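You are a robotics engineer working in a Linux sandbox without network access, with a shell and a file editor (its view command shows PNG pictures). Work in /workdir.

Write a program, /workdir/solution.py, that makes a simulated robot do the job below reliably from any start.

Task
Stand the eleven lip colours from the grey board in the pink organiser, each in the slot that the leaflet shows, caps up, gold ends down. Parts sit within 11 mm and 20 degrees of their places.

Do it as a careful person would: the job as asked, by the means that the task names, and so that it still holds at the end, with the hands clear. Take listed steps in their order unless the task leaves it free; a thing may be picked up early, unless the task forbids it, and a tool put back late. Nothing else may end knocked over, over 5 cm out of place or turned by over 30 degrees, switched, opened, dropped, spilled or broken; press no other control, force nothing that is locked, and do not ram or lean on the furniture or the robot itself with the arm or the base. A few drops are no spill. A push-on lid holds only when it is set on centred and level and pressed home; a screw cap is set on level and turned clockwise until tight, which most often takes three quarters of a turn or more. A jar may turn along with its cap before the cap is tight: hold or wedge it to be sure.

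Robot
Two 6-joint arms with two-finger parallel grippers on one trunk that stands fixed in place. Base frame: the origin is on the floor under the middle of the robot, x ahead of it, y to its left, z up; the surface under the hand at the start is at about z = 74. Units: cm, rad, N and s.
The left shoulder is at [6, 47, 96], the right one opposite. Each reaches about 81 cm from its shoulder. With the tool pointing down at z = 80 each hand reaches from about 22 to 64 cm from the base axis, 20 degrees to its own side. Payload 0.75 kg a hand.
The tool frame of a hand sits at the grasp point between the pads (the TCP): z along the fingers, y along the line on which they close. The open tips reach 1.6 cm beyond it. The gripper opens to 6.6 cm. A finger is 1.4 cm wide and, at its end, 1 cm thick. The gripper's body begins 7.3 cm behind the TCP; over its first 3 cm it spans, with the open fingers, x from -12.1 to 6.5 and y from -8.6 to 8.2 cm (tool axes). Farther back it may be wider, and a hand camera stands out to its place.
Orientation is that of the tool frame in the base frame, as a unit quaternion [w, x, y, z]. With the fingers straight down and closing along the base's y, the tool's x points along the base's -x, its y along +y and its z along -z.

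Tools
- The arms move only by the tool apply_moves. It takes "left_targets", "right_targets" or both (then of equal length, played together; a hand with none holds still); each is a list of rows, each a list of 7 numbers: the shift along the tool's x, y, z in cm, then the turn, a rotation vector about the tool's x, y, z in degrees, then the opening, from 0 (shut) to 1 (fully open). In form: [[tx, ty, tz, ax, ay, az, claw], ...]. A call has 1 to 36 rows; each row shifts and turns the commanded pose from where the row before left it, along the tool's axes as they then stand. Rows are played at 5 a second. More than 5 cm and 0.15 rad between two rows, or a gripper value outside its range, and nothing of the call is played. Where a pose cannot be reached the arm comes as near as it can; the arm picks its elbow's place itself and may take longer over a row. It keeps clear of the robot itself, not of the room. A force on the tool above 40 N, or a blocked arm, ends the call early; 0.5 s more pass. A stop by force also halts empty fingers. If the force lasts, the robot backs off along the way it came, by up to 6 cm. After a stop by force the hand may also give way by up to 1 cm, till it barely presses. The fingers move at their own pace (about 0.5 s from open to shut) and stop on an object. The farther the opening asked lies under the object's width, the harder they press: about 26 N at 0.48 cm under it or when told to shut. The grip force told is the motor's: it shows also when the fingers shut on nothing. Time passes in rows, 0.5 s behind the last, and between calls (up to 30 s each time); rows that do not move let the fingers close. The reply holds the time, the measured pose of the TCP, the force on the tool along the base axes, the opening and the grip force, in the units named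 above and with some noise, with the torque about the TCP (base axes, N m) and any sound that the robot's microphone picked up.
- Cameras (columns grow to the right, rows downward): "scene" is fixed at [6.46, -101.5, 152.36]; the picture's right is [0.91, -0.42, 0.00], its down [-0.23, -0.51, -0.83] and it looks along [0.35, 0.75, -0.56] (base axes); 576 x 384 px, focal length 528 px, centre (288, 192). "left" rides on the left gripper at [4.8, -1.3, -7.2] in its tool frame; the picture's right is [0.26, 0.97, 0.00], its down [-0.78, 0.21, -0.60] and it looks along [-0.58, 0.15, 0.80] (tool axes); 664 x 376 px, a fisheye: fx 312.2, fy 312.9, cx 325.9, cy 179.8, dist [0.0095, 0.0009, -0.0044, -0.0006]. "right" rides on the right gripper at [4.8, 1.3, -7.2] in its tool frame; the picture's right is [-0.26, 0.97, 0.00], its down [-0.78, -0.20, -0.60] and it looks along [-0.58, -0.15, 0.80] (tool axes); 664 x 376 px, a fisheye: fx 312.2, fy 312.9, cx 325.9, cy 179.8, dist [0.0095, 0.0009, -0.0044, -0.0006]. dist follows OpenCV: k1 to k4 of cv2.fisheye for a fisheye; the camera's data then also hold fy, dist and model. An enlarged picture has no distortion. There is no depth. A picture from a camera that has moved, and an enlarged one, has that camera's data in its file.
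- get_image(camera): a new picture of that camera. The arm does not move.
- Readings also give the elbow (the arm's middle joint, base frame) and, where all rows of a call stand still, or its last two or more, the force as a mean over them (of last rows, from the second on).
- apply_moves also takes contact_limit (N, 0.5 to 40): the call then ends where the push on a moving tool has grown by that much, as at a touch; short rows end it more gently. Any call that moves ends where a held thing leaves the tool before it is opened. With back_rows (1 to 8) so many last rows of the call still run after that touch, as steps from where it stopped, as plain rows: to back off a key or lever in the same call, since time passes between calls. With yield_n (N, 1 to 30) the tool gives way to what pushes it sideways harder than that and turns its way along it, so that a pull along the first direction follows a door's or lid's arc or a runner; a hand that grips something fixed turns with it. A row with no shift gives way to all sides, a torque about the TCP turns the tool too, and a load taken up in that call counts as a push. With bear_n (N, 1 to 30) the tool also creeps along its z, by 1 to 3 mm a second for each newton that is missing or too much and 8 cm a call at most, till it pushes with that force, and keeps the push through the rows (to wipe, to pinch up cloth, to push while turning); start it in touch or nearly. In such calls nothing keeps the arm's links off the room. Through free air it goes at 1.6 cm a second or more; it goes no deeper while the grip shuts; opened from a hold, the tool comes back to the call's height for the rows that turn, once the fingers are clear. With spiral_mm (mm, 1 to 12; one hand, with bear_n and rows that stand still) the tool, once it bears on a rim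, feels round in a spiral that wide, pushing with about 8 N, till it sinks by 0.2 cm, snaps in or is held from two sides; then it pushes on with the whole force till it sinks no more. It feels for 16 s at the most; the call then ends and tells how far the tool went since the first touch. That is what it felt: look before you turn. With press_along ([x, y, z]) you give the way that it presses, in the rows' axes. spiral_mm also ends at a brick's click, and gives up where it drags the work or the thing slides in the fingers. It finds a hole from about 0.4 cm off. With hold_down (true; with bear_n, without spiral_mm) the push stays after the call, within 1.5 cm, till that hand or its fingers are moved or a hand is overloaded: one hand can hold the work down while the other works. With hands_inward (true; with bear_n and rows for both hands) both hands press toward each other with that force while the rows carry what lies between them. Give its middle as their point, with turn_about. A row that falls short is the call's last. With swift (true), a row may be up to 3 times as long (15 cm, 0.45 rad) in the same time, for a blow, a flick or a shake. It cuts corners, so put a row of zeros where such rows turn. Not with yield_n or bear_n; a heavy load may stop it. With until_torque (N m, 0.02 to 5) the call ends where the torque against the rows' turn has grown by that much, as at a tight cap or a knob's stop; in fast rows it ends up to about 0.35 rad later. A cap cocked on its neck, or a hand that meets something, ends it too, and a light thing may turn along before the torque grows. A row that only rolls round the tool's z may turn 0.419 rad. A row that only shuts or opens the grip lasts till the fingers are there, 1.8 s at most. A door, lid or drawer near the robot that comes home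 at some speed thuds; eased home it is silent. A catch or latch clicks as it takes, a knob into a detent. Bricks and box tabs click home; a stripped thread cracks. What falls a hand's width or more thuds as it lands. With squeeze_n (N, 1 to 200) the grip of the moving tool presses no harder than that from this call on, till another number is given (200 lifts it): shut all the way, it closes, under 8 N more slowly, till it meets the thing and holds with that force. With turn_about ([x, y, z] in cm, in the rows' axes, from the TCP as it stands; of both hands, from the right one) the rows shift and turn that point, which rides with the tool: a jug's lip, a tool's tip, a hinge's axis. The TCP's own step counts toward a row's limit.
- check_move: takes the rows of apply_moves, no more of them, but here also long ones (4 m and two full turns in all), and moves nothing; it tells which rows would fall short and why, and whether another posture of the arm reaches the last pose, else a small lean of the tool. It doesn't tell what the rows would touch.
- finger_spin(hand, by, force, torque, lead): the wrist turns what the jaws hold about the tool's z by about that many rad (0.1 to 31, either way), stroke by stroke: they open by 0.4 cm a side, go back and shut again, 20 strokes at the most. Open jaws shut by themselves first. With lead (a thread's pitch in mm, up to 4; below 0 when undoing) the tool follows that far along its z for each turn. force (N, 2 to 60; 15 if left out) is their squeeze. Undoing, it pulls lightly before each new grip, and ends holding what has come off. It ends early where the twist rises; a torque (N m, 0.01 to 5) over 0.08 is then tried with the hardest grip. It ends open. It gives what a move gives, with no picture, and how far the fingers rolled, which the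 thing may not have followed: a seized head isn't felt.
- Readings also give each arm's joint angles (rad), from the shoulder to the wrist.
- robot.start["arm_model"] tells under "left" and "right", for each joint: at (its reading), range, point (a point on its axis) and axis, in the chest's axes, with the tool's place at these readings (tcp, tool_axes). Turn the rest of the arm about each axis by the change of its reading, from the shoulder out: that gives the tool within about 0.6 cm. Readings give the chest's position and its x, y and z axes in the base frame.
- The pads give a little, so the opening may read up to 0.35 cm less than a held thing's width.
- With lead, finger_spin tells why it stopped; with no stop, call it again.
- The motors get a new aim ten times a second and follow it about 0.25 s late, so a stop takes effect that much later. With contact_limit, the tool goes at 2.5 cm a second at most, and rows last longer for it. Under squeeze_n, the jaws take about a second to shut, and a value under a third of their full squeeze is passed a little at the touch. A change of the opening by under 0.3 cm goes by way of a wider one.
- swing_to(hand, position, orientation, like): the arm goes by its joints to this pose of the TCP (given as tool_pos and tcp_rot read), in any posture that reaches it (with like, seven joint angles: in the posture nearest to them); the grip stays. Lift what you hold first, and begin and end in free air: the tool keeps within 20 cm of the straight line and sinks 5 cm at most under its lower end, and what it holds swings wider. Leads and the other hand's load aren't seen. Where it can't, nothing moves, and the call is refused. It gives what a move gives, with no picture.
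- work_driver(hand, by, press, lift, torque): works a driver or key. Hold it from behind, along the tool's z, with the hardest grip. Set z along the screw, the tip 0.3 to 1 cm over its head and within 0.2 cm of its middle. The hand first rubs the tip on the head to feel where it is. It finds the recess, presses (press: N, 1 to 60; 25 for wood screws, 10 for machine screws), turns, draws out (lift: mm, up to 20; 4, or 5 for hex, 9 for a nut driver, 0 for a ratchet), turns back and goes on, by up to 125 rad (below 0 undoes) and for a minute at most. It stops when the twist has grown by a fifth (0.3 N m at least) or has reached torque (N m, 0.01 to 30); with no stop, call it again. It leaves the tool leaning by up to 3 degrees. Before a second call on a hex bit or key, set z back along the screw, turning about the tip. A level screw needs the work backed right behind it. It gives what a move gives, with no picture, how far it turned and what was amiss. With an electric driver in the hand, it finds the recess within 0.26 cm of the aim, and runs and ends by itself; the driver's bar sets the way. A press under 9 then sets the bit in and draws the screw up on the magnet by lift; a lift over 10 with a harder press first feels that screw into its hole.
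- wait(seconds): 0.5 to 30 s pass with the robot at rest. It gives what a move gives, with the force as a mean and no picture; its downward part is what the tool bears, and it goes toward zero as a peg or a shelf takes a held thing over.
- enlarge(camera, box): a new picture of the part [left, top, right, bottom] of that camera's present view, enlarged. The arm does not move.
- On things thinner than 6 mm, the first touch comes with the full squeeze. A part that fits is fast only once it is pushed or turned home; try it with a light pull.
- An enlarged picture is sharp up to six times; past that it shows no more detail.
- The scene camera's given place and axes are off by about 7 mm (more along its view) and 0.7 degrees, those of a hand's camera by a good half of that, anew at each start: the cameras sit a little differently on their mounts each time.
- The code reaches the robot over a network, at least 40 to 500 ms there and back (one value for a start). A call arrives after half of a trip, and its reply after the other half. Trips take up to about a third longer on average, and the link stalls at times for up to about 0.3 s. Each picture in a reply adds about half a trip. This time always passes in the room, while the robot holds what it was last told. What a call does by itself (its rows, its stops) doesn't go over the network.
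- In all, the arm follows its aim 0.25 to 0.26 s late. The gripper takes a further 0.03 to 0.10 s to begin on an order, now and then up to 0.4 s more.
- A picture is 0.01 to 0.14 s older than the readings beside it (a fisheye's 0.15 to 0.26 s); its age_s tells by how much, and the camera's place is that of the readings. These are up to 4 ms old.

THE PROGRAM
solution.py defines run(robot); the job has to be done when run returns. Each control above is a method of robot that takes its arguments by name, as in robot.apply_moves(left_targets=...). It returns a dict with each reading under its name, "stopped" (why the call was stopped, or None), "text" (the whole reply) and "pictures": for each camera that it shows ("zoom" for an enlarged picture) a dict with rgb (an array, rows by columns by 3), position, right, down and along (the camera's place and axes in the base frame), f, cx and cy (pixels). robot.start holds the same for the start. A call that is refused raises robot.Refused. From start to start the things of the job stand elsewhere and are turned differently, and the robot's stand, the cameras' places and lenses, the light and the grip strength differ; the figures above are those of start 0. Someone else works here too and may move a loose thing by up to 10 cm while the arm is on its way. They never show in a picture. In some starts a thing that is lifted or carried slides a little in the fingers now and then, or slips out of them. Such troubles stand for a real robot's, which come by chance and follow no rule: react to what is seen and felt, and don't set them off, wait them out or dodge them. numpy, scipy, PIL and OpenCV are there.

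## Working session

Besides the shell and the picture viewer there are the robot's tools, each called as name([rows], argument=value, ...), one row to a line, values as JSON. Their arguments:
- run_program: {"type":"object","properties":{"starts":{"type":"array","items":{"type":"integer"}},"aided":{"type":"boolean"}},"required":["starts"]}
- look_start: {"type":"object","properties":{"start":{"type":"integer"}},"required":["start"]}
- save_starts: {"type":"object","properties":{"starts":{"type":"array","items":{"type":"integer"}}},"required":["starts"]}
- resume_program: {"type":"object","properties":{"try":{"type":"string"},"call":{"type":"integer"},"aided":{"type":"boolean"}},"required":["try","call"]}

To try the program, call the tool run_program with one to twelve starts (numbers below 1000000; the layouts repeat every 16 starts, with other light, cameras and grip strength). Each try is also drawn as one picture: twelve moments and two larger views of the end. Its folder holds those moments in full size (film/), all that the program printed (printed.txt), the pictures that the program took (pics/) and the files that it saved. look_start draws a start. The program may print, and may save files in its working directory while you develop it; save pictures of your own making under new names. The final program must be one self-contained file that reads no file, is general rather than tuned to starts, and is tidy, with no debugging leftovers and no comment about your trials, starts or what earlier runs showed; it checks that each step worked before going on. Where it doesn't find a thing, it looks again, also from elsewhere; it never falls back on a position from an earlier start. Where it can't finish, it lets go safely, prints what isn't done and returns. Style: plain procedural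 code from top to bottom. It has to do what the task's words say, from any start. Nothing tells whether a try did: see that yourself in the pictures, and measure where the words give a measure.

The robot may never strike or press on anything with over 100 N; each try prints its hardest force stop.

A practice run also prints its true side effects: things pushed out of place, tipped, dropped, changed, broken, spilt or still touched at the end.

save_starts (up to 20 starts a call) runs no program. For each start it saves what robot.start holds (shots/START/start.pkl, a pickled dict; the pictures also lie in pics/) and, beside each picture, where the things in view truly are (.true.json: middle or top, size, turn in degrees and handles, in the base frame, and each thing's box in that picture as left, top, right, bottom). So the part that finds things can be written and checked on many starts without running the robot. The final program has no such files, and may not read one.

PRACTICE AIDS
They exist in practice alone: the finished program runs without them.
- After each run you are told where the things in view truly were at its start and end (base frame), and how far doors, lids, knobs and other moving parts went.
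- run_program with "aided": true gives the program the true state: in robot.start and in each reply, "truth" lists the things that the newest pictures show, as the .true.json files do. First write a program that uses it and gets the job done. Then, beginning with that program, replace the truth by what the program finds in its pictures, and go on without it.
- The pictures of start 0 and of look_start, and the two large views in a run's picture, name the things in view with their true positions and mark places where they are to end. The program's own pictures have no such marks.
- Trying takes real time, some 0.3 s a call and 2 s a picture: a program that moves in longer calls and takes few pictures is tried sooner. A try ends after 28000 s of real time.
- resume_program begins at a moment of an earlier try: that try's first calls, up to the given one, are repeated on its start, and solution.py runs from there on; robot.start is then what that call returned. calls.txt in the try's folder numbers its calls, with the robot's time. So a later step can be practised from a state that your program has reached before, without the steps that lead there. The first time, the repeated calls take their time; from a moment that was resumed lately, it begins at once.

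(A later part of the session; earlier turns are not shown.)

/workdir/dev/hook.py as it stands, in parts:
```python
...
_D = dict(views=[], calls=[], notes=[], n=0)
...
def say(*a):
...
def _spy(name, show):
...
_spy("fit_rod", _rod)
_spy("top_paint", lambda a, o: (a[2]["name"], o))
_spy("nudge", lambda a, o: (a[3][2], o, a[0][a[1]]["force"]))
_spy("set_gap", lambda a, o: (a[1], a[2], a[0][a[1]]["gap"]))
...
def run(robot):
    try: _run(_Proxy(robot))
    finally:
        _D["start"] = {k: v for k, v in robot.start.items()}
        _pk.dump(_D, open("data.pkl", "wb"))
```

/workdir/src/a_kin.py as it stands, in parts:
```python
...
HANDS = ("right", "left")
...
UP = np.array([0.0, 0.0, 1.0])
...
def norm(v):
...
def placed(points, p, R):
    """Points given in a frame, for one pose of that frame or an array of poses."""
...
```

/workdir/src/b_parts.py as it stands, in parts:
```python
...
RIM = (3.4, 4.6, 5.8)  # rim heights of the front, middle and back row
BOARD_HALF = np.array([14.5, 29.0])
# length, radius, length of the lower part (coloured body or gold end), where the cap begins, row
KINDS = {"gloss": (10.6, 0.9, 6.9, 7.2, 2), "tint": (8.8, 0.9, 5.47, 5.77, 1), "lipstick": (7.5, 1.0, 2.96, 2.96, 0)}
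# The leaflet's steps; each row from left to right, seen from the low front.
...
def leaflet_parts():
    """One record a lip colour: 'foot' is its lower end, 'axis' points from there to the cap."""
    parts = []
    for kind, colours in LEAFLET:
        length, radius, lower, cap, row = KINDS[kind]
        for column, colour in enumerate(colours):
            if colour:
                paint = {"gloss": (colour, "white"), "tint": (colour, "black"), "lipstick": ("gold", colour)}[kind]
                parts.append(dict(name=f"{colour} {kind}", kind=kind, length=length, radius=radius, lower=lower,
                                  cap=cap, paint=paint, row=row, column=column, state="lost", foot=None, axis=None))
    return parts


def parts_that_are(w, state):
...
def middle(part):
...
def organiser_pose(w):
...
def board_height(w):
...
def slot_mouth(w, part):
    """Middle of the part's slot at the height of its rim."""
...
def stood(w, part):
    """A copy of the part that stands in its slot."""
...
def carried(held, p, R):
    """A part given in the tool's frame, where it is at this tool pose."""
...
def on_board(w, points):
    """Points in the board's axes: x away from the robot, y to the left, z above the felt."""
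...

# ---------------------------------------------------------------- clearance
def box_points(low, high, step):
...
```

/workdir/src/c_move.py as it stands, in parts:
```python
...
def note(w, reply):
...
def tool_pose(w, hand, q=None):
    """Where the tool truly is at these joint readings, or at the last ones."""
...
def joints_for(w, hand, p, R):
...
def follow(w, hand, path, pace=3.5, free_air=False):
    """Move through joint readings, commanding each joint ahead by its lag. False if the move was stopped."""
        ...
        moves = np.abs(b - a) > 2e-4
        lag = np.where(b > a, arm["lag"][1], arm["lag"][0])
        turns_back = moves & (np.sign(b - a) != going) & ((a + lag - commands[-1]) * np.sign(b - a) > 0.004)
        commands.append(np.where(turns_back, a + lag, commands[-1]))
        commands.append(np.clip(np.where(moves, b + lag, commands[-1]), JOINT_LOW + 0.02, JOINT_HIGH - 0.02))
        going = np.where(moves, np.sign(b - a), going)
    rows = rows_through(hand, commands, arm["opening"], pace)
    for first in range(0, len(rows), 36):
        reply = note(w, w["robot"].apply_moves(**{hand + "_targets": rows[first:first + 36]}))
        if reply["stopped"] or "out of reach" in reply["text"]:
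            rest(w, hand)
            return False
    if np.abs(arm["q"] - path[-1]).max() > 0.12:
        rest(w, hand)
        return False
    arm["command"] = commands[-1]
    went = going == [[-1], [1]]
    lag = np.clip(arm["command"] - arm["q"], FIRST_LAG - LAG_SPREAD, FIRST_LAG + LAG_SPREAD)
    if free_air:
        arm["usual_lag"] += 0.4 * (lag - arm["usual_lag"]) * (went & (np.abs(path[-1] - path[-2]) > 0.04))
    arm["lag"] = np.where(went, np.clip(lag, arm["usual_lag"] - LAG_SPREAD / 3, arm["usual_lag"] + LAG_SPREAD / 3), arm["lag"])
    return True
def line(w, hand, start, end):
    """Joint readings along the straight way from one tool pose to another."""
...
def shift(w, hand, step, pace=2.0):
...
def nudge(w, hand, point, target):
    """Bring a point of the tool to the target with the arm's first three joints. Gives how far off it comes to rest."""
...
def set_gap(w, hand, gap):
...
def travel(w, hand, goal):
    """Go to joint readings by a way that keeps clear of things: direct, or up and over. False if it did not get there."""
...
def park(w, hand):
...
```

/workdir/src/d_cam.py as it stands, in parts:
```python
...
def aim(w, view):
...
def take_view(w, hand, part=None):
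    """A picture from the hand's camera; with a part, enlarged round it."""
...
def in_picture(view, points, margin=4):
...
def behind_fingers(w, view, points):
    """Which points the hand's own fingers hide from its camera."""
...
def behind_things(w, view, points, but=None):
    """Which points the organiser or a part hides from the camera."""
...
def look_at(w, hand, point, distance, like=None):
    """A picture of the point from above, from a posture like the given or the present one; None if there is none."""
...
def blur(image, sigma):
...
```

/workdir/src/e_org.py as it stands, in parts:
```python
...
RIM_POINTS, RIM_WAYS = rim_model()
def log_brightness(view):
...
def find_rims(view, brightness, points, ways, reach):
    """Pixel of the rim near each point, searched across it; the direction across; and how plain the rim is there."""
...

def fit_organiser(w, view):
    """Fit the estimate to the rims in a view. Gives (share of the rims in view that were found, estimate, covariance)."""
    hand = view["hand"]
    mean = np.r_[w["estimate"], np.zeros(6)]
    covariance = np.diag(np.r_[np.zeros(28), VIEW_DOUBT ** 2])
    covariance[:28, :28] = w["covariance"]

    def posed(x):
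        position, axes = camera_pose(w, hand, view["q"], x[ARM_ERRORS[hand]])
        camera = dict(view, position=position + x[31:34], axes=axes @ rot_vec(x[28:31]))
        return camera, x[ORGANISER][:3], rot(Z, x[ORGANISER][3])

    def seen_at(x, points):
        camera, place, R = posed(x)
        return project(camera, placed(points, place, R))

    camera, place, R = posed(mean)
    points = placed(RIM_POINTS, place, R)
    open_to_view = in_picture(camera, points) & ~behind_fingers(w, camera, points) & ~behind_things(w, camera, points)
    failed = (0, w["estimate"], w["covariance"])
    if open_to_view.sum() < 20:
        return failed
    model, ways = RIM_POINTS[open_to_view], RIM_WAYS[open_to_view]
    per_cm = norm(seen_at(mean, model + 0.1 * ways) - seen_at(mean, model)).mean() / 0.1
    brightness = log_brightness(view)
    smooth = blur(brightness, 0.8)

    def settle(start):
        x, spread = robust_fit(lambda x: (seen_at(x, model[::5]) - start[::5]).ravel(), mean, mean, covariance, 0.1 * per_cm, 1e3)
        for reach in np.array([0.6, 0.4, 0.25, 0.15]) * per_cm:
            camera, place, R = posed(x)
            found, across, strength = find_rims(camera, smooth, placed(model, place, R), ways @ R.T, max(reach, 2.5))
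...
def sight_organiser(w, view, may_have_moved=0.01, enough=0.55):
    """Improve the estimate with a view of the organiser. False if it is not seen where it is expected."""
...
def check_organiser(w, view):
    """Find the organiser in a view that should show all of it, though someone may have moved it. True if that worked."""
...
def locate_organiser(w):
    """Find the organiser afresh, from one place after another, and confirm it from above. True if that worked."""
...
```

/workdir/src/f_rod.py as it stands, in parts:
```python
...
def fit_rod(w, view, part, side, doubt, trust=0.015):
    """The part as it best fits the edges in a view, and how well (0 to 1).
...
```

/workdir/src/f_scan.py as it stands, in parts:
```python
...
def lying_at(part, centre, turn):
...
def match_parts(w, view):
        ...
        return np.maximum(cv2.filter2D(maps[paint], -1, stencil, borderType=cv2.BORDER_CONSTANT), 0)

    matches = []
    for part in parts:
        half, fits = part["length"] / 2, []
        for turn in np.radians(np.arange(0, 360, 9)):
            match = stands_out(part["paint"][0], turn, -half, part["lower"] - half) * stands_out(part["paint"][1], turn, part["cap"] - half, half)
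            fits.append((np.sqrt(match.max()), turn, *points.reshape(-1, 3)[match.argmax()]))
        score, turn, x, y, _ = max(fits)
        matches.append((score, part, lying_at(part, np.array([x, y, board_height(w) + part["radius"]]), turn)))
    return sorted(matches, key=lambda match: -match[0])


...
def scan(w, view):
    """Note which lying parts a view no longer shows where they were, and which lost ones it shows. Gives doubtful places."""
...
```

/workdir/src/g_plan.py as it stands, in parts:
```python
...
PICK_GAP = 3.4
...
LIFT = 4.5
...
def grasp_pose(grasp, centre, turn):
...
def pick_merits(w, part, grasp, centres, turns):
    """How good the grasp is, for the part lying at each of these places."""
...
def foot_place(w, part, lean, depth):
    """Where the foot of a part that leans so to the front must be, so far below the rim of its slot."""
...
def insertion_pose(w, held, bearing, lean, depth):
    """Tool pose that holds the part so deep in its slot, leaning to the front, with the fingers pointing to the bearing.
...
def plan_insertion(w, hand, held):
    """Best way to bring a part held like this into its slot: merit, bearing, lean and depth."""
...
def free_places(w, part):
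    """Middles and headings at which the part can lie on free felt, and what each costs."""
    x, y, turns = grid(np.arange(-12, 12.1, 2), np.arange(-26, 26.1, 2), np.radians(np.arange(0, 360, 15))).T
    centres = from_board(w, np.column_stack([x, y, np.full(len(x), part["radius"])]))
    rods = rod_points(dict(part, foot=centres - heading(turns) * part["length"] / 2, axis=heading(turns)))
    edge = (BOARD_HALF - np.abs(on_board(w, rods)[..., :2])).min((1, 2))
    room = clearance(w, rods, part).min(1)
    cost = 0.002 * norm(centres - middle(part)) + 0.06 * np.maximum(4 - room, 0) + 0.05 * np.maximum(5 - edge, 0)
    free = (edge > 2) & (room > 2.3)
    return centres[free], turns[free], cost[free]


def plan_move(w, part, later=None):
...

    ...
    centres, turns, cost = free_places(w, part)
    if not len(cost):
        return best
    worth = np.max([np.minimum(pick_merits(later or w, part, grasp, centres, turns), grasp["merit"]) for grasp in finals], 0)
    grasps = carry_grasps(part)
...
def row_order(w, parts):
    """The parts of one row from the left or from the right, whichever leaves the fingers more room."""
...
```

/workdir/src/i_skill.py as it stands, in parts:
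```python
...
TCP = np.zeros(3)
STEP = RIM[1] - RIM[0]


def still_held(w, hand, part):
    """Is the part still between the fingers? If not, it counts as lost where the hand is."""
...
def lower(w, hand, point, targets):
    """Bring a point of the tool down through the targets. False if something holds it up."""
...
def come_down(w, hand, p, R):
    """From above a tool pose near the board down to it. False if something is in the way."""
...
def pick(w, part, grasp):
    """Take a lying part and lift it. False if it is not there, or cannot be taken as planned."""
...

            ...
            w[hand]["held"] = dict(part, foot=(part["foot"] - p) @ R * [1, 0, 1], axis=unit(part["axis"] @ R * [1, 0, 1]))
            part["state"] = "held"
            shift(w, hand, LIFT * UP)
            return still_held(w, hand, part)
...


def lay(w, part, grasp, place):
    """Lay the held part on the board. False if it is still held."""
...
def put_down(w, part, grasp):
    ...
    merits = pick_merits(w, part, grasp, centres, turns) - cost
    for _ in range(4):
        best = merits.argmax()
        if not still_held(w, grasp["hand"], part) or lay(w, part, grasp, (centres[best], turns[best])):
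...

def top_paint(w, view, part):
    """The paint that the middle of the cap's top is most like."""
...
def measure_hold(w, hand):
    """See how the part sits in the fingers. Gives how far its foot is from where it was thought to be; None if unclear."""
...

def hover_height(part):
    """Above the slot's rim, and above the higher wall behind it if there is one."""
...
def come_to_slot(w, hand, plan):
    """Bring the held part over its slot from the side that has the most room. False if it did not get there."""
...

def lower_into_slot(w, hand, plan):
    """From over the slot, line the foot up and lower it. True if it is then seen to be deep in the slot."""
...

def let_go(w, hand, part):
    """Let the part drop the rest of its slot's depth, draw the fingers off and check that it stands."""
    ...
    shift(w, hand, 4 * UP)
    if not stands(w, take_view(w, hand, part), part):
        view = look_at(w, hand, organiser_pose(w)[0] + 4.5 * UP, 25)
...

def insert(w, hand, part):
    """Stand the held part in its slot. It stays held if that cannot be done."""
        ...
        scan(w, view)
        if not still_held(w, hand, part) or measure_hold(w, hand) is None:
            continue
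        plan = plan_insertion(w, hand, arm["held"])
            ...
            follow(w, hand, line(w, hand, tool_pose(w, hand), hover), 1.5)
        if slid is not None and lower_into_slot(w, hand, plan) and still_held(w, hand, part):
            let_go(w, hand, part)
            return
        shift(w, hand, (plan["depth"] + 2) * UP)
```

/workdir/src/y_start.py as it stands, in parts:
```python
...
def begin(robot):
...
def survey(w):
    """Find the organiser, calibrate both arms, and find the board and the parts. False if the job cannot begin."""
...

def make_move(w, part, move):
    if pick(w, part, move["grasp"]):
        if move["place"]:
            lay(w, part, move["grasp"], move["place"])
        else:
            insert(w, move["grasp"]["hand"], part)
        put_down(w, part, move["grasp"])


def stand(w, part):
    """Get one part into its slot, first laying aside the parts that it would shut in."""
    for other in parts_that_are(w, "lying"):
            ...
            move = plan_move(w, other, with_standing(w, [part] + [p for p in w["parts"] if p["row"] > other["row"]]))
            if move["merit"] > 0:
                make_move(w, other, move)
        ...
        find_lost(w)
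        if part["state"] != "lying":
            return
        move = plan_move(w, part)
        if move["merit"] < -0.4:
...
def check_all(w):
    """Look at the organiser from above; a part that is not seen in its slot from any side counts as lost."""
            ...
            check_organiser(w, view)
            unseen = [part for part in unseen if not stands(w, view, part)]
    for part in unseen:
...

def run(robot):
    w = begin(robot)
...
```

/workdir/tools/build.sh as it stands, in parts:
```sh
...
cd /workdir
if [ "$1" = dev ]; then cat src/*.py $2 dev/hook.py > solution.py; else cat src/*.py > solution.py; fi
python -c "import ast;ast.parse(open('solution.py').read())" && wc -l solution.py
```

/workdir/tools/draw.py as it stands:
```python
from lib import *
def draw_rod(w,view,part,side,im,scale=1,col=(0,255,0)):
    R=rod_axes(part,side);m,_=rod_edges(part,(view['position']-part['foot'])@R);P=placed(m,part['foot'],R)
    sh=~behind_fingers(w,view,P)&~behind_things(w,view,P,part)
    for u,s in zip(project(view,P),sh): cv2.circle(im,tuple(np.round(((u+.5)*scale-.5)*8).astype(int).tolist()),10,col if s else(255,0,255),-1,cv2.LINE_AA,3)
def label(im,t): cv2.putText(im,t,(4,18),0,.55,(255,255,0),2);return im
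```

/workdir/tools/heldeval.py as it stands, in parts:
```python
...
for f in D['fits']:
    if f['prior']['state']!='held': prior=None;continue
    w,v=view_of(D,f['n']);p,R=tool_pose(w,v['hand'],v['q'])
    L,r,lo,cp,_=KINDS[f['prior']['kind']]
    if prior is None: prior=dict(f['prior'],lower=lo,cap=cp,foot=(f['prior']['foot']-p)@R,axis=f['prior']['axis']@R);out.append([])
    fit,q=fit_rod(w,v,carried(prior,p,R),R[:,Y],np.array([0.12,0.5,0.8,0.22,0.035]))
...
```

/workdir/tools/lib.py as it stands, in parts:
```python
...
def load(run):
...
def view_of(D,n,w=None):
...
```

View /tmp/m3.png

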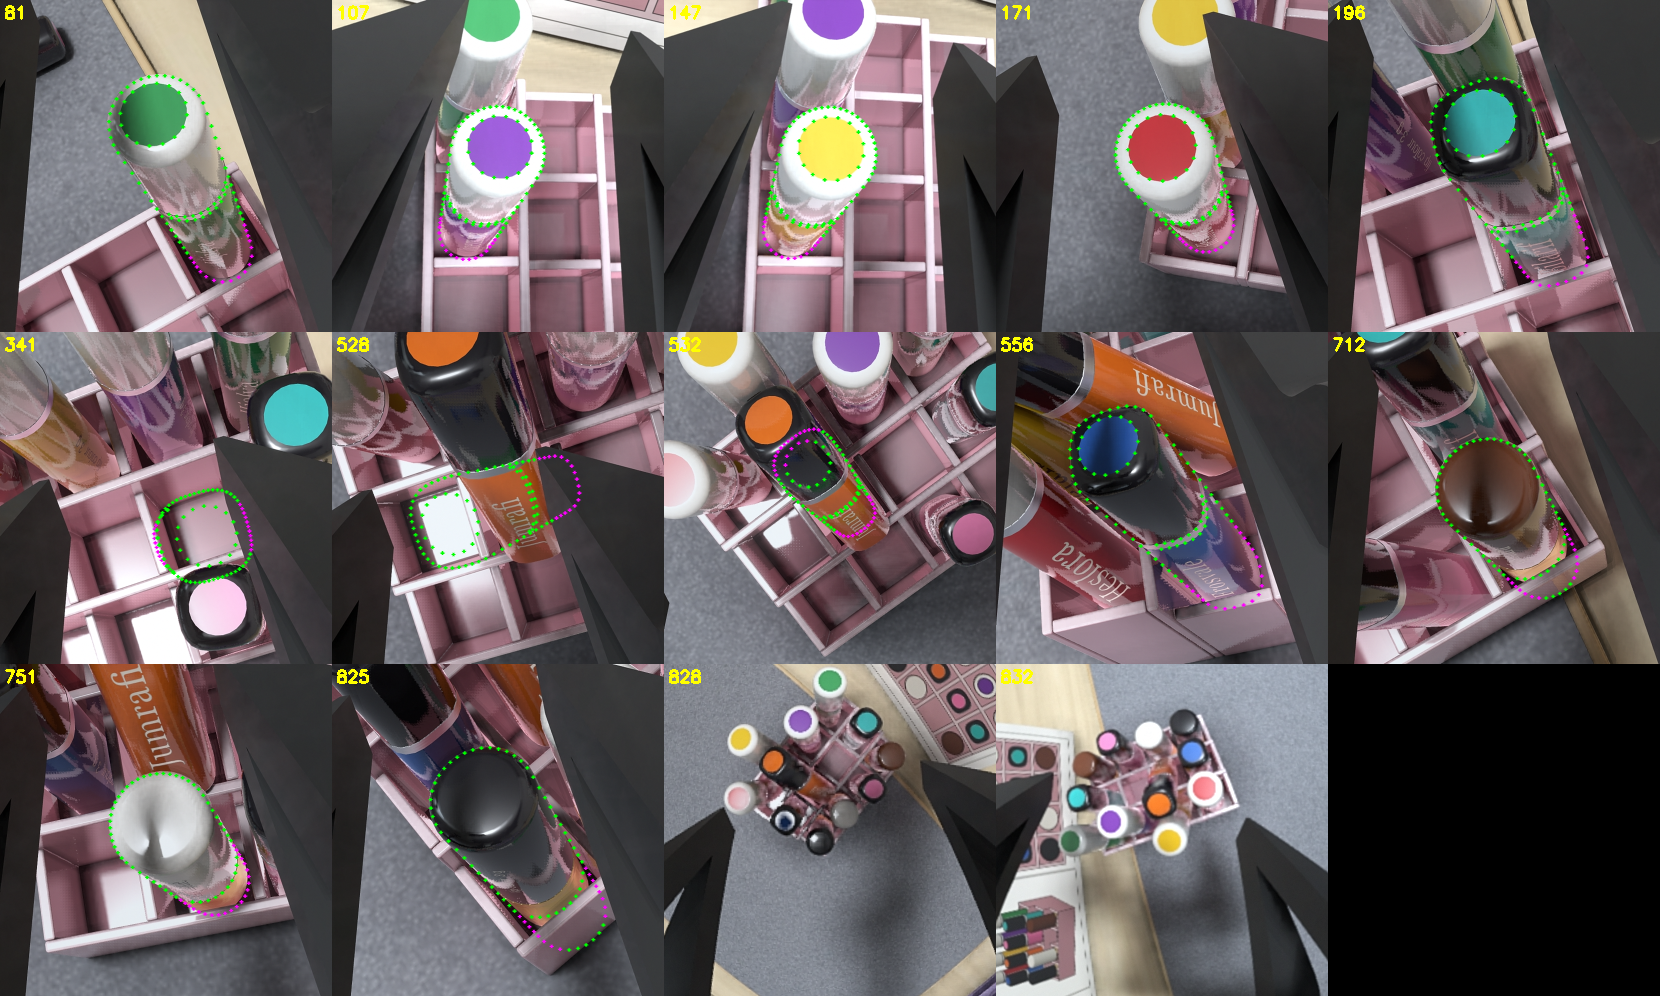

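```bash
cd /workdir && python - <<'E'
s=open('src/i_skill.py').read()
a=s.index("def top_paint");b=s.index("def hover_height")
s=s[:a]+'''def measure_hold(w, hand, known=True):
    """See how the part sits in the fingers. Gives how far its foot is from where it was thought to be; None if unclear."""
    arm = w[hand]
    view = take_view(w, hand, carried(arm["held"], *tool_pose(w, hand)))
    p, R = tool_pose(w, hand)
    before = carried(arm["held"], p, R)
    for trust in (0.08, 0.02) if known else (0.02,):
        fit, quality = fit_rod(w, view, before, R[:, Y], np.array([0.12, 0.5, 0.8, 0.22, 0.035]), trust)
        if quality > 0.58:
            break
    if quality < 0.4:
        return None
    arm["held"] = dict(arm["held"], foot=(fit["foot"] - p) @ R, axis=fit["axis"] @ R)
    return norm(np.cross(fit["foot"] - before["foot"], fit["axis"])) if quality > 0.5 else None


'''+s[b:]
a=s.index("def lower_into_slot");b=s.index("def let_go")
s=s[:a]+'''def lower_into_slot(w, hand, plan, aside):
    """From over the slot, line the foot up, so far aside, and lower it. True if it is then seen to be deep in the slot."""
    held = w[hand]["held"]
    aside = organiser_pose(w)[1][:, :2] @ aside
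    for height in hover_height(held) - np.array([0.3, 0.5, 0.65, 0.75]):
        if norm(nudge(w, hand, held["foot"], foot_place(w, held, plan["lean"], -height) + aside)[:2]) < 0.08:
            break
    depths = [-0.35] * (held["row"] < 2) + [0.5, plan["depth"]]
    if not lower(w, hand, held["foot"], [foot_place(w, held, plan["lean"], depth) + aside for depth in depths]):
        return False
    measure_hold(w, hand)
    x, y, z = (carried(w[hand]["held"], *tool_pose(w, hand))["foot"] - slot_mouth(w, held)) @ organiser_pose(w)[1]
    return max(abs(x), abs(y)) < 0.8 and z < -0.5


def stands(w, hand, part):
    """Does the hand's camera show the part standing on the floor of its slot?"""
    upright = stood(w, part)
    view = take_view(w, hand, upright)
    fit, quality = fit_rod(w, view, upright, organiser_pose(w)[1][:, X], np.array([0.7, 0.7, 0.4, 0.18, 0.18]))
    miss = middle(fit) - middle(upright)
    return quality > 0.52 and norm(miss[:2]) < 1.3 and abs(miss[Z]) < 0.6


'''+s[b:]
s=s.replace("stands(w, take_view(w, hand, part), part)","stands(w, hand, part)")
s=s.replace("measure_hold(w, hand) is None:\n            continue","measure_hold(w, hand, known=False) is None:\n            continue")
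s=s.replace("""        if slid is not None and lower_into_slot(w, hand, plan) and still_held(w, hand, part):
            let_go(w, hand, part)
            return
""","""        if slid is not None:
            if lower_into_slot(w, hand, plan, AIMS[part["misses"] % len(AIMS)]) and still_held(w, hand, part):
                return let_go(w, hand, part)
            part["misses"] += 1
""")
s=s.replace("    for _ in range(4):\n        plan = plan_insertion","    for _ in range(6):\n        plan = plan_insertion")
s=s.replace("STEP = RIM[1] - RIM[0]\n","""STEP = RIM[1] - RIM[0]
# Where to aim within the slot, try after try, if the foot comes down on the rim.
AIMS = 0.2 * np.array([(0, 0), (0, 0), (0, 1), (0, -1), (1, 0), (-1, 0), (0, 0), (1, 1), (-1, 1), (1, -1), (-1, -1)])
""")
open('src/i_skill.py','w').write(s)
s=open('src/b_parts.py').read()
s=s.replace('state="lost", foot=None, axis=None)','state="lost", foot=None, axis=None, misses=0)').replace('(7.5, 1.0, 2.96','(7.5, 1.02, 2.96')
open('src/b_parts.py','w').write(s)
s=open('src/y_start.py').read()
s=s.replace("not stands(w, view, part)","not stands(w, hand, part)")
open('src/y_start.py','w').write(s)
E
sed -e "s/if f\['prior'\]\['state'\]!='held':/if f['prior']['state']!='held' or f['prior']['kind']!='lipstick':/" -e "s/lower=lo,/lower=lo,radius=r,/" -e '/pickle.dump/d' tools/heldeval.py > /tmp/h3.py
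python /tmp/h3.py 012_start3 > /tmp/t1 2>&1 & python /tmp/h3.py 012_start100 > /tmp/t2 2>&1; wait; cat /tmp/t1 /tmp/t2 | tr -s ' '
cat > /tmp/l.py <<'E'
import sys;sys.path.insert(0,'/workdir/tools')
from draw import *
D=load('/workdir/runs/'+sys.argv[1]);o=[]
for f in D['fits']:
    if f['prior']['state']!='lying': continue
    w,v=view_of(D,f['n']);L,r,lo,cp,_=KINDS[f['prior']['kind']]
    fit,q=fit_rod(w,v,dict(f['prior'],lower=lo,cap=cp,radius=r),f['side'],f['doubt'])
    o.append((int(D['V'][f['n']]['zoom']),round(f['quality'],2),round(q,2),round(norm(middle(fit)-middle(f['fit'])),1)))
print(' '.join('%d:%.2f>%.2f/%.1f'%x for x in o))
E
python /tmp/l.py 012_start3 > /tmp/t1 2>&1 & python /tmp/l.py 012_start100 > /tmp/t2 2>&1; wait; cat /tmp/t1 /tmp/t2
```

```text
587 brown lipstick 55 foot [-0.02 -0.17 0.04] T [ 0.11 -0.01 0.04] q 0.67 dev [0.07 0.08 0.09 0.08 0.08 0.07 0.28 0.26]
657 brown lipstick 56 foot [-0.07 0.06 -0.03] T [ 0.07 -0.06 0.12] q 0.64 dev [0.05 0. 0.02 0.08 0.02 0.11 0.16 0.14 0.18]
723 white lipstick 56 foot [-0.02 0.26 0.04] T [ 0.12 -0.09 0.21] q 0.74 dev [0. 0.02 0.03 0.01 0.01]
810 black lipstick 56 foot [-0.02 -0.03 -0.02] T [ 0.13 -0.03 0.15] q 0.66 dev [0.03 0. 0.01]
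12.046551793999999 25
927 black lipstick 65 foot [0.02 0.36 0.08] T [ 0.02 -0.04 0.13] q 0.65 dev [0.01 0.05 0. ]
971 white lipstick 45 foot [-0.04 0.08 -0.14] T [0.04 0.01 0.11] q 0.69 dev [0. 0.02 0.02]
998 brown lipstick 56 foot [-0.03 0.01 -0.02] T [-0.03 0.07 0.1 ] q 0.65 dev [0.01 0. 0.02]
5.1534989190000005 9
0:0.54>0.64/0.8 0:0.46>0.60/0.7 0:0.61>0.64/0.7 0:0.63>0.65/0.8 0:0.48>0.53/0.9 0:0.14>0.22/0.8 0:0.56>0.68/0.7 0:0.39>0.33/0.7 0:0.66>0.49/1.1 0:0.54>0.43/0.8 0:0.50>0.46/1.0 0:0.68>0.64/1.1 0:0.61>0.64/1.2 0:0.57>0.64/0.4 0:0.67>0.72/0.1 0:0.50>0.60/0.1 0:0.55>0.71/0.9 0:0.47>0.49/0.7 1:0.74>0.73/0.1 1:0.62>0.64/0.0 1:0.70>0.76/0.1 1:0.75>0.73/0.0 1:0.78>0.78/0.0 1:0.54>0.73/0.1 1:0.75>0.76/0.3 1:0.54>0.68/0.1 0:0.25>0.36/0.1 0:0.65>0.71/0.0 1:0.55>0.67/0.2 1:0.54>0.69/0.3 1:0.78>0.78/0.2 1:0.58>0.71/0.1 1:0.59>0.73/0.1 1:0.58>0.73/0.1 1:0.64>0.69/0.1 1:0.62>0.72/0.0 1:0.65>0.68/0.1 1:0.69>0.79/0.1 1:0.64>0.64/0.1 1:0.62>0.69/0.1 0:0.57>0.59/0.1 0:0.74>0.76/0.0 1:0.64>0.64/0.1 1:0.63>0.68/0.1
0:0.48>0.53/1.5 0:0.65>0.63/1.5 0:0.66>0.40/1.1 0:0.44>0.42/0.8 0:0.67>0.69/1.1 0:0.58>0.40/0.9 0:0.49>0.60/1.5 0:0.68>0.20/1.5 0:0.15>0.13/0.7 0:0.65>0.65/0.3 0:0.06>0.30/1.0 0:0.62>0.70/0.9 0:0.63>0.70/1.0 0:0.53>0.60/1.1 0:0.64>0.69/0.1 0:0.58>0.60/1.1 0:0.63>0.57/1.1 0:0.49>0.39/0.5 0:0.45>0.40/0.8 0:0.57>0.51/0.9 1:0.72>0.73/0.0 1:0.70>0.75/0.0 1:0.75>0.76/0.0 1:0.65>0.65/0.1 1:0.69>0.69/0.0 1:0.67>0.69/0.2 1:0.55>0.63/0.2 1:0.53>0.65/0.2 1:0.53>0.65/0.1 1:0.56>0.70/0.2 1:0.66>0.73/0.1 1:0.54>0.66/0.3 1:0.61>0.71/0.3 1:0.63>0.70/0.4 1:0.56>0.67/0.3 1:0.57>0.68/0.2 1:0.67>0.73/0.2 1:0.56>0.65/0.2 1:0.59>0.68/0.3 1:0.60>0.64/0.1 1:0.74>0.76/0.0 1:0.67>0.75/0.1 1:0.61>0.68/0.1
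```

```bash
cd /workdir && cat > tools/jumps.py <<'E'
import sys;sys.path.insert(0,'/workdir/tools')
from lib import *
# things that moved while no hand was near
for run in sys.argv[1:]:
    D=pickle.load(open(run+'/data.pkl','rb'));last={};tool=[];hist=[]
    for c in D['calls']:
        r=c['r']
        if 'left_tool_pos' in r: tool=[np.array(r[h+'_tool_pos']) for h in HANDS]
        hist.append(tool)
        T=r.get('truth');T=T['things'] if isinstance(T,dict) else T
        for t in T or []:
            if 'centre' not in t or 'shirt' in t['name']: continue
            p=np.array(t['centre'])
            if t['name'] in last:
                o,n0=last[t['name']];d=min([norm(x-o) for h in hist[n0-1:] for x in h],default=99)
                if norm(p-o)>1 and (d>7 or 'organiser' in t['name']): print(run[-12:],n0,c['n'],t['name'],o,p,'nearest hand',round(d,1),'t',r.get('time'))
            last[t['name']]=(p,c['n'])
E
python tools/jumps.py $(dirname $(ls runs/*/data.pkl)) 2>&1 | tail -20; for r in 012_start3 012_start100; do grep -A1 come_to_slot runs/$r/log.txt | grep fit_org | cut -d' ' -f3 | tr '\n' ' '; echo; done
```

```text
Traceback (most recent call last):
  File "/workdir/tools/jumps.py", line 6, in <module>
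    for c in D['calls']:
             ~^^^^^^^^^
KeyError: 'calls'
0.88 0.5 0.64 0.8 0.86 0.0 0.61 0.59 0.56 0.0 0.0 0.29 0.47 0.38 0.0 0.42 0.36 0.46 0.0 0.0 0.0 0.0 0.0 0.0 0.0 0.0 0.0 0.0 0.0 0.0 
0.0 0.88 0.67 0.7 0.85 0.71 0.68 0.76 0.83 0.79 0.77 0.71 0.83 0.65 0.69 0.36 0.44 0.5 0.7 0.53 0.42 0.68 0.0 0.72 0.6 0.57 0.75 0.36 0.5 0.36 0.7 0.8 0.0 0.36 0.33 0.42 0.0 0.5 0.0 0.0 0.0 
```

```bash
cd /workdir && sed -i "s/for c in D\['calls'\]:/for c in D.get('calls',[]):/" tools/jumps.py && python tools/jumps.py $(dirname $(ls runs/*/data.pkl)) 2>&1 | tail -20; python tools/fits.py 012_start3 3 0.8 69 97 186 245 590 726
```

```text
s/009_start3 109 110 black lipstick [37.4 18.5 75.8] [37.5 17.4 75.8] nearest hand 12.6 t 240.6
s/009_start3 185 186 teal lip tint [ 59.7 -13.   75.5] [ 61.3 -12.7  75. ] nearest hand 13.7 t 367.3
```

View /tmp/m.png

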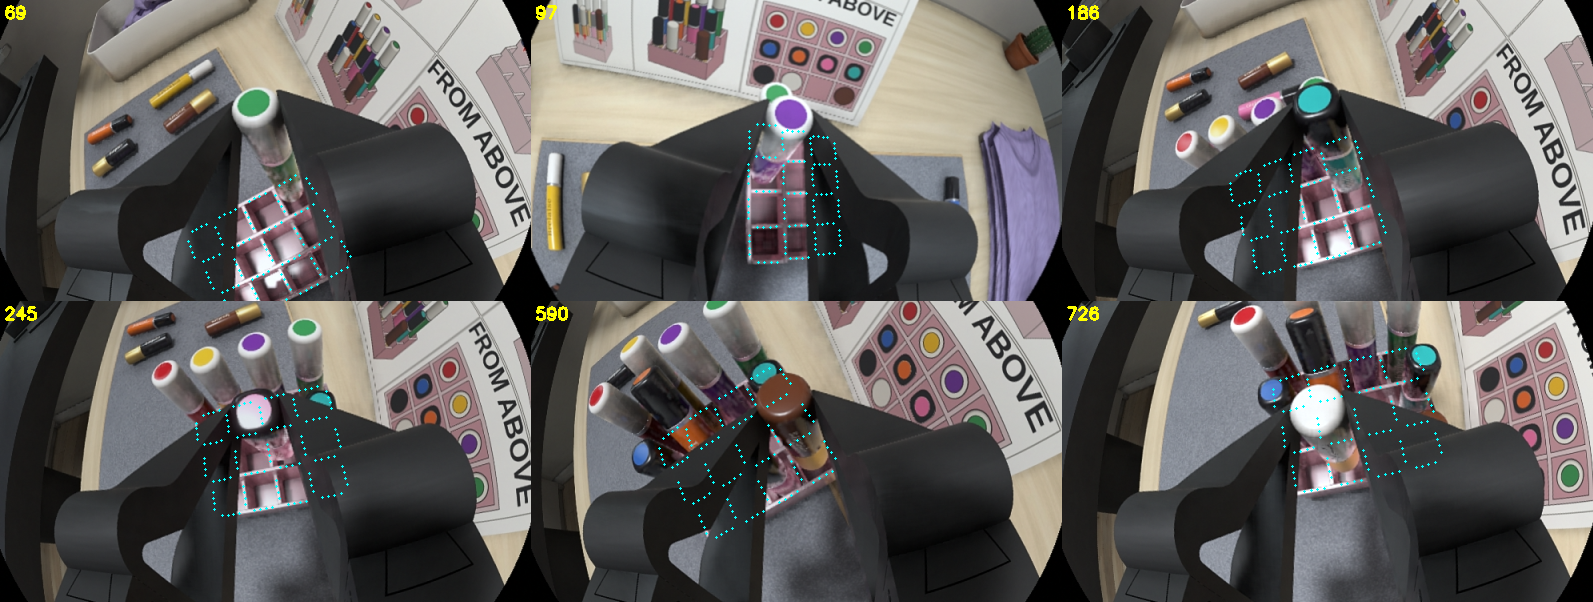

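```bash
cd /workdir && python - <<'E'
s=open('src/e_org.py').read()
s=s.replace('''def fit_organiser(w, view):''','''def open_rims(w, view):
    """The points of the rims that a view should show, and the rim's direction at each; in the organiser's axes."""
    points = placed(RIM_POINTS, *organiser_pose(w))
    shown = in_picture(view, points) & ~behind_fingers(w, view, points) & ~behind_things(w, view, points)
    return RIM_POINTS[shown], RIM_WAYS[shown]


def rims_in_place(w, view):
    """Are the few rims that a close view shows where they are expected?"""
    (model, ways), (place, R) = open_rims(w, view), organiser_pose(w)
    if len(model) < 6:
        return True
    reach = 0.3 * view["f"] / norm(place + 4.5 * UP - view["position"])
    return np.mean(find_rims(view, blur(log_brightness(view), 0.8), placed(model, place, R), ways @ R.T, reach)[2] > 0.1) > 0.4


def fit_organiser(w, view):''')
s=s.replace('''    camera, place, R = posed(mean)
    points = placed(RIM_POINTS, place, R)
    open_to_view = in_picture(camera, points) & ~behind_fingers(w, camera, points) & ~behind_things(w, camera, points)
    failed = (0, w["estimate"], w["covariance"])
    if open_to_view.sum() < 20:
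        return failed
    model, ways = RIM_POINTS[open_to_view], RIM_WAYS[open_to_view]
''','''    model, ways = open_rims(w, aim(w, view))
    failed = (0, w["estimate"], w["covariance"])
    if len(model) < 20:
        return failed
''')
open('src/e_org.py','w').write(s)
E
cat > /tmp/rp.py <<'E'
import sys;sys.path.insert(0,'/workdir/tools')
from lib import *
import re,copy
for run in ('012_start3','012_start100'):
    D=load('/workdir/runs/'+run);o=[];neg=[]
    for l in open(D['dir']+'/log.txt'):
        if 'come_to_slot True' not in l: continue
        n=int(re.match(r'\[(\d+)',l).group(1))+1
        w,v=view_of(D,n)
        def val(w):
            (model,ways),(place,R)=open_rims(w,v),organiser_pose(w)
            if len(model)<6: return len(model),1
            reach=0.3*v['f']/norm(place+4.5*UP-v['position'])
            return len(model),np.mean(find_rims(v,blur(log_brightness(v),.8),placed(model,place,R),ways@R.T,reach)[2]>0.1)
        o.append('%d:%.2f'%val(w))
        for k in range(4):
            w2=copy.deepcopy(w);d=np.random.uniform(-5,5,2);w2['estimate'][24:26]+=d;w2['parts']=[stood(w2,p) if p['state']=='standing' else p for p in w2['parts']]
            m,x=val(w2)
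            if m>=6: neg.append(x)
    print(*o);print(np.percentile(neg,[25,50,75,90,97]))
E
python /tmp/rp.py
```

```text
29:1.00 33:0.88 27:0.85 35:0.94 25:1.00 16:0.94 33:0.88 32:0.91 33:0.85 18:1.00 19:0.95 40:0.75 29:0.76 21:0.81 17:1.00 22:0.91 27:0.74 23:0.78 11:1.00 11:1.00 10:0.90 13:1.00 9:1.00 13:1.00 11:0.91 9:1.00 10:1.00 14:0.79 14:0.79 19:0.74
[0.12 0.27 0.42 0.57 0.7 ]
5:1.00 31:1.00 26:0.92 29:0.86 44:0.98 43:0.98 44:0.95 43:0.98 49:1.00 42:1.00 44:0.95 43:0.98 49:0.98 34:0.97 20:0.90 29:0.79 34:0.82 34:0.79 22:0.91 32:0.78 30:0.77 42:0.90 19:0.89 39:0.95 24:0.88 25:0.92 21:0.90 28:0.71 25:0.72 24:0.75 23:0.91 23:0.96 12:0.83 24:0.71 24:0.75 26:0.73 12:0.83 32:0.91 15:1.00 10:1.00 8:1.00
[0.15 0.3  0.45 0.56 0.68]
```

```bash
cd /workdir && python - <<'E'
s=open('src/e_org.py').read()
s=s.replace("[2] > 0.1) > 0.4","[2] > 0.1) > 0.58")
open('src/e_org.py','w').write(s)

s=open('src/b_parts.py').read()
s=s.replace("BOARD_HALF = np.array([14.5, 29.0])\n","BOARD_HALF, BOARD_THICKNESS = np.array([14.5, 29.0]), 0.8\n")
s=s.replace('''# ---------------------------------------------------------------- clearance''','''def ground_height(w, point):
    """Height of the board under a point, or of the table if the point is beside the board."""
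    return board_height(w) - BOARD_THICKNESS * np.any(np.abs(on_board(w, point)[:2]) > BOARD_HALF + 0.7)


# ---------------------------------------------------------------- clearance''')
open('src/b_parts.py','w').write(s)

s=open('src/f_scan.py').read()
s=s.replace('''        score, turn, x, y, _ = max(fits)
        matches.append((score, part, lying_at(part, np.array([x, y, board_height(w) + part["radius"]]), turn)))''','''        score, turn, *centre = max(fits)
        centre[Z] = ground_height(w, np.array(centre)) + part["radius"]
        matches.append((score, part, lying_at(part, np.array(centre), turn)))''')
open('src/f_scan.py','w').write(s)

s=open('src/c_move.py').read()
s=s.replace('''        reply = note(w, w["robot"].apply_moves(**{hand + "_targets": rows[first:first + 36]}))
        if reply["stopped"] or "out of reach" in reply["text"]:
''','''        try:
            reply = note(w, w["robot"].apply_moves(**{hand + "_targets": rows[first:first + 36]}))
        except w["robot"].Refused:
            reply = None
        if not reply or reply["stopped"] or "out of reach" in reply["text"]:
''')
open('src/c_move.py','w').write(s)

s=open('src/i_skill.py').read()
a=s.index("def lay(");b=s.index("def measure_hold")
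s=s[:a]+'''def lay(w, hand, part, place, gap_allowed=0.9):
    """Lay the held part on the board, if it gets that near to it. False if it is still held."""
    p, R = grasp_pose(w[hand]["grasp"], *place)
    if travel(w, hand, joints_for(w, hand, p + LIFT * UP, R)) and still_held(w, hand, part):
        come_down(w, hand, p + 0.05 * UP, R)
        if still_held(w, hand, part) and norm(tool_pose(w, hand)[0] - p) < gap_allowed:
            set_gap(w, hand, PICK_GAP)
            w[hand]["held"] = None
            part.update(lying_at(part, *place))
        shift(w, hand, LIFT * UP)
    return not still_held(w, hand, part)


def put_down(w, hand):
    """Lay what the hand may hold at the easiest free place, or at the next if that is taken after all."""
    for part in parts_that_are(w, "held"):
        if still_held(w, hand, part):
            centres, turns, cost = free_places(w, part)
            merits = pick_merits(w, part, w[hand]["grasp"], centres, turns) - cost
            for gap_allowed in (0.9, 0.9, 0.9, 1.8, 1.8, 3):
                best = merits.argmax()
                if lay(w, hand, part, (centres[best], turns[best]), gap_allowed):
                    break
                merits[norm(centres - centres[best]) < 6] -= 1


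'''+s[b:]
s=s.replace('''            part["state"] = "held"
            shift(w, hand, LIFT * UP)''','''            w[hand]["grasp"], part["state"] = grasp, "held"
            shift(w, hand, LIFT * UP)''')
a=s.index("def insert(")
s=s[:a]+'''def inspect(w, hand, part):
    """From a posture like the one at the slot, find the organiser and see how the part sits. False if either fails."""
    plan = plan_insertion(w, hand, w[hand]["held"])
    posture = joints_for(w, hand, *insertion_pose(w, w[hand]["held"], plan["bearing"], plan["lean"], -6))
    for distance in (25, 30, 36):
        view = look_at(w, hand, organiser_pose(w)[0] + 4.5 * UP, distance, posture)
        if not still_held(w, hand, part):
            return False
        if view and check_organiser(w, view):
            scan(w, view)
            return measure_hold(w, hand, known=False) is not None
    locate_organiser(w)
    return False


def line_up(w, hand, plan, wary):
    """Over the slot, follow the part if it has slid. False if that is unclear or, if wary, the rims are out of place."""
    for _ in range(3):
        view = take_view(w, hand)
        if wary and not rims_in_place(w, view):
            return False
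        sight_organiser(w, view, 0.03)
        slid = measure_hold(w, hand)
        if slid is None or slid < 0.25:
            return slid is not None
        hover = insertion_pose(w, w[hand]["held"], plan["bearing"], plan["lean"], -hover_height(w[hand]["held"]))
        follow(w, hand, line(w, hand, tool_pose(w, hand), hover), 1.5)
    return False


def insert(w, hand, part):
    """Stand the held part in its slot. It stays held if that cannot be done."""
    for attempt in range(6):
        if not still_held(w, hand, part) or plan_insertion(w, hand, w[hand]["held"])["merit"] < -0.5:
            return
        if not inspect(w, hand, part):
            continue
        plan = plan_insertion(w, hand, w[hand]["held"])
        if plan["merit"] < -0.5 or not come_to_slot(w, hand, plan) or not still_held(w, hand, part):
            continue
        if line_up(w, hand, plan, wary=attempt < 2):
            if lower_into_slot(w, hand, plan, AIMS[part["misses"] % len(AIMS)]) and still_held(w, hand, part):
                return let_go(w, hand, part)
            part["misses"] += 1
        shift(w, hand, (plan["depth"] + 2) * UP)
'''
open('src/i_skill.py','w').write(s)

s=open('src/g_plan.py').read()
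s=s.replace('''    free = (edge > 2) & (room > 2.3)
    return centres[free], turns[free], cost[free]''','''    free = (edge > 2) & (room >= min(2.3, room[edge > 2].max()))
    return centres[free], turns[free], cost[free]''')
s=s.replace('''    if not len(cost):
        return best
''','')
open('src/g_plan.py','w').write(s)

s=open('src/y_start.py').read()
a=s.index("def make_move");b=s.index("def stand(")
s=s[:a]+'''def make_move(w, part, move):
    hand = move["grasp"]["hand"]
    if pick(w, part, move["grasp"]):
        if move["place"]:
            lay(w, hand, part, move["place"])
        else:
            insert(w, hand, part)
        put_down(w, hand)


'''+s[b:]
s=s.replace('''        if part["state"] != "lying":
            return
''','''        if part["state"] != "lying" or parts_that_are(w, "held"):
            return
''').replace('''if move["merit"] > 0:''','''if move["merit"] > 0 and not parts_that_are(w, "held"):''')
a=s.index("def run(")
s=s[:a]+'''def fill_organiser(w):
    """Follow the leaflet's steps, check the whole, and go over it again for what is amiss."""
    for _ in range(3):
        for row in (2, 1, 0):
            for part in row_order(w, [part for part in w["parts"] if part["row"] == row and part["state"] != "standing"]):
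                stand(w, part)
        check_all(w)
        if len(parts_that_are(w, "standing")) == len(w["parts"]):
            return
        for part in parts_that_are(w, "missing"):
            part["state"] = "lost"


def run(robot):
    w = begin(robot)
    try:
        if survey(w):
            fill_organiser(w)
        else:
            print("The organiser could not be made out.")
    except (robot.Refused, np.linalg.LinAlgError) as trouble:
        print("Stopped early:", trouble)
    for hand in HANDS:
        put_down(w, hand)
        park(w, hand)
    left = [part["name"] for part in w["parts"] if part["state"] != "standing"]
    print("Not in the organiser: " + ", ".join(left) if left else "All eleven lip colours stand in their slots.")
'''
open('src/y_start.py','w').write(s)
s=open('dev/hook.py').read()
s=s.replace('_spy("top_paint", lambda a, o: (a[2]["name"], o))\n','_spy("rims_in_place", lambda a, o: (o,))\n')
s=s.replace('''        _D["start"] =''','''        say("END")
        _D["start"] =''')
open('dev/hook.py','w').write(s)
E
cat > tools/brief.sh <<'E'
#!/bin/bash
# brief.sh RUNPREFIX : one short line per move, plus anything unusual
for d in /workdir/runs/$1*; do echo "== $(basename $d): $(cat $d/printed.txt | tail -2 | tr '\n' ' ' | cut -c1-200)"
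awk '/plan_move/{m=$0; sub(/^\[[0-9]*\] plan_move /,"",m); gsub(/ +/," ",m); split(m,a," "); e=(a[3]=="EARLY"); mv=substr(a[1],1,3) substr(a[2],1,1) (e?"E":"") ":" a[3+e] substr(a[4+e],1,1) int(a[5+e]); if(a[3+e]<-0.4)printf "%s(giveup) ",mv}
/lower_into_slot False/{x=x "B"} /rims_in_place False/{x=x "R"} /stands .* False/{x=x "S"} /pick .* False/{x=x "P"} /left the tool/{x=x "!slip"} /STOPPED/&&!/left the tool/{x=x "!STOP"} /SHORT/{x=x "!short"} /SOUND/{x=x "!snd"} /REFUSED/{x=x "!ref"} /come_to_slot False/{x=x "C"}
/=====/{printf "%s%s%s%s ",$1,mv,($6=="standing"?"+":($6=="lying"?"-":"?")),x; x=""} /END/{print $1,x}' $d/log.txt; done
E
chmod +x tools/brief.sh; tools/build.sh dev
```

```text
1606 solution.py
```

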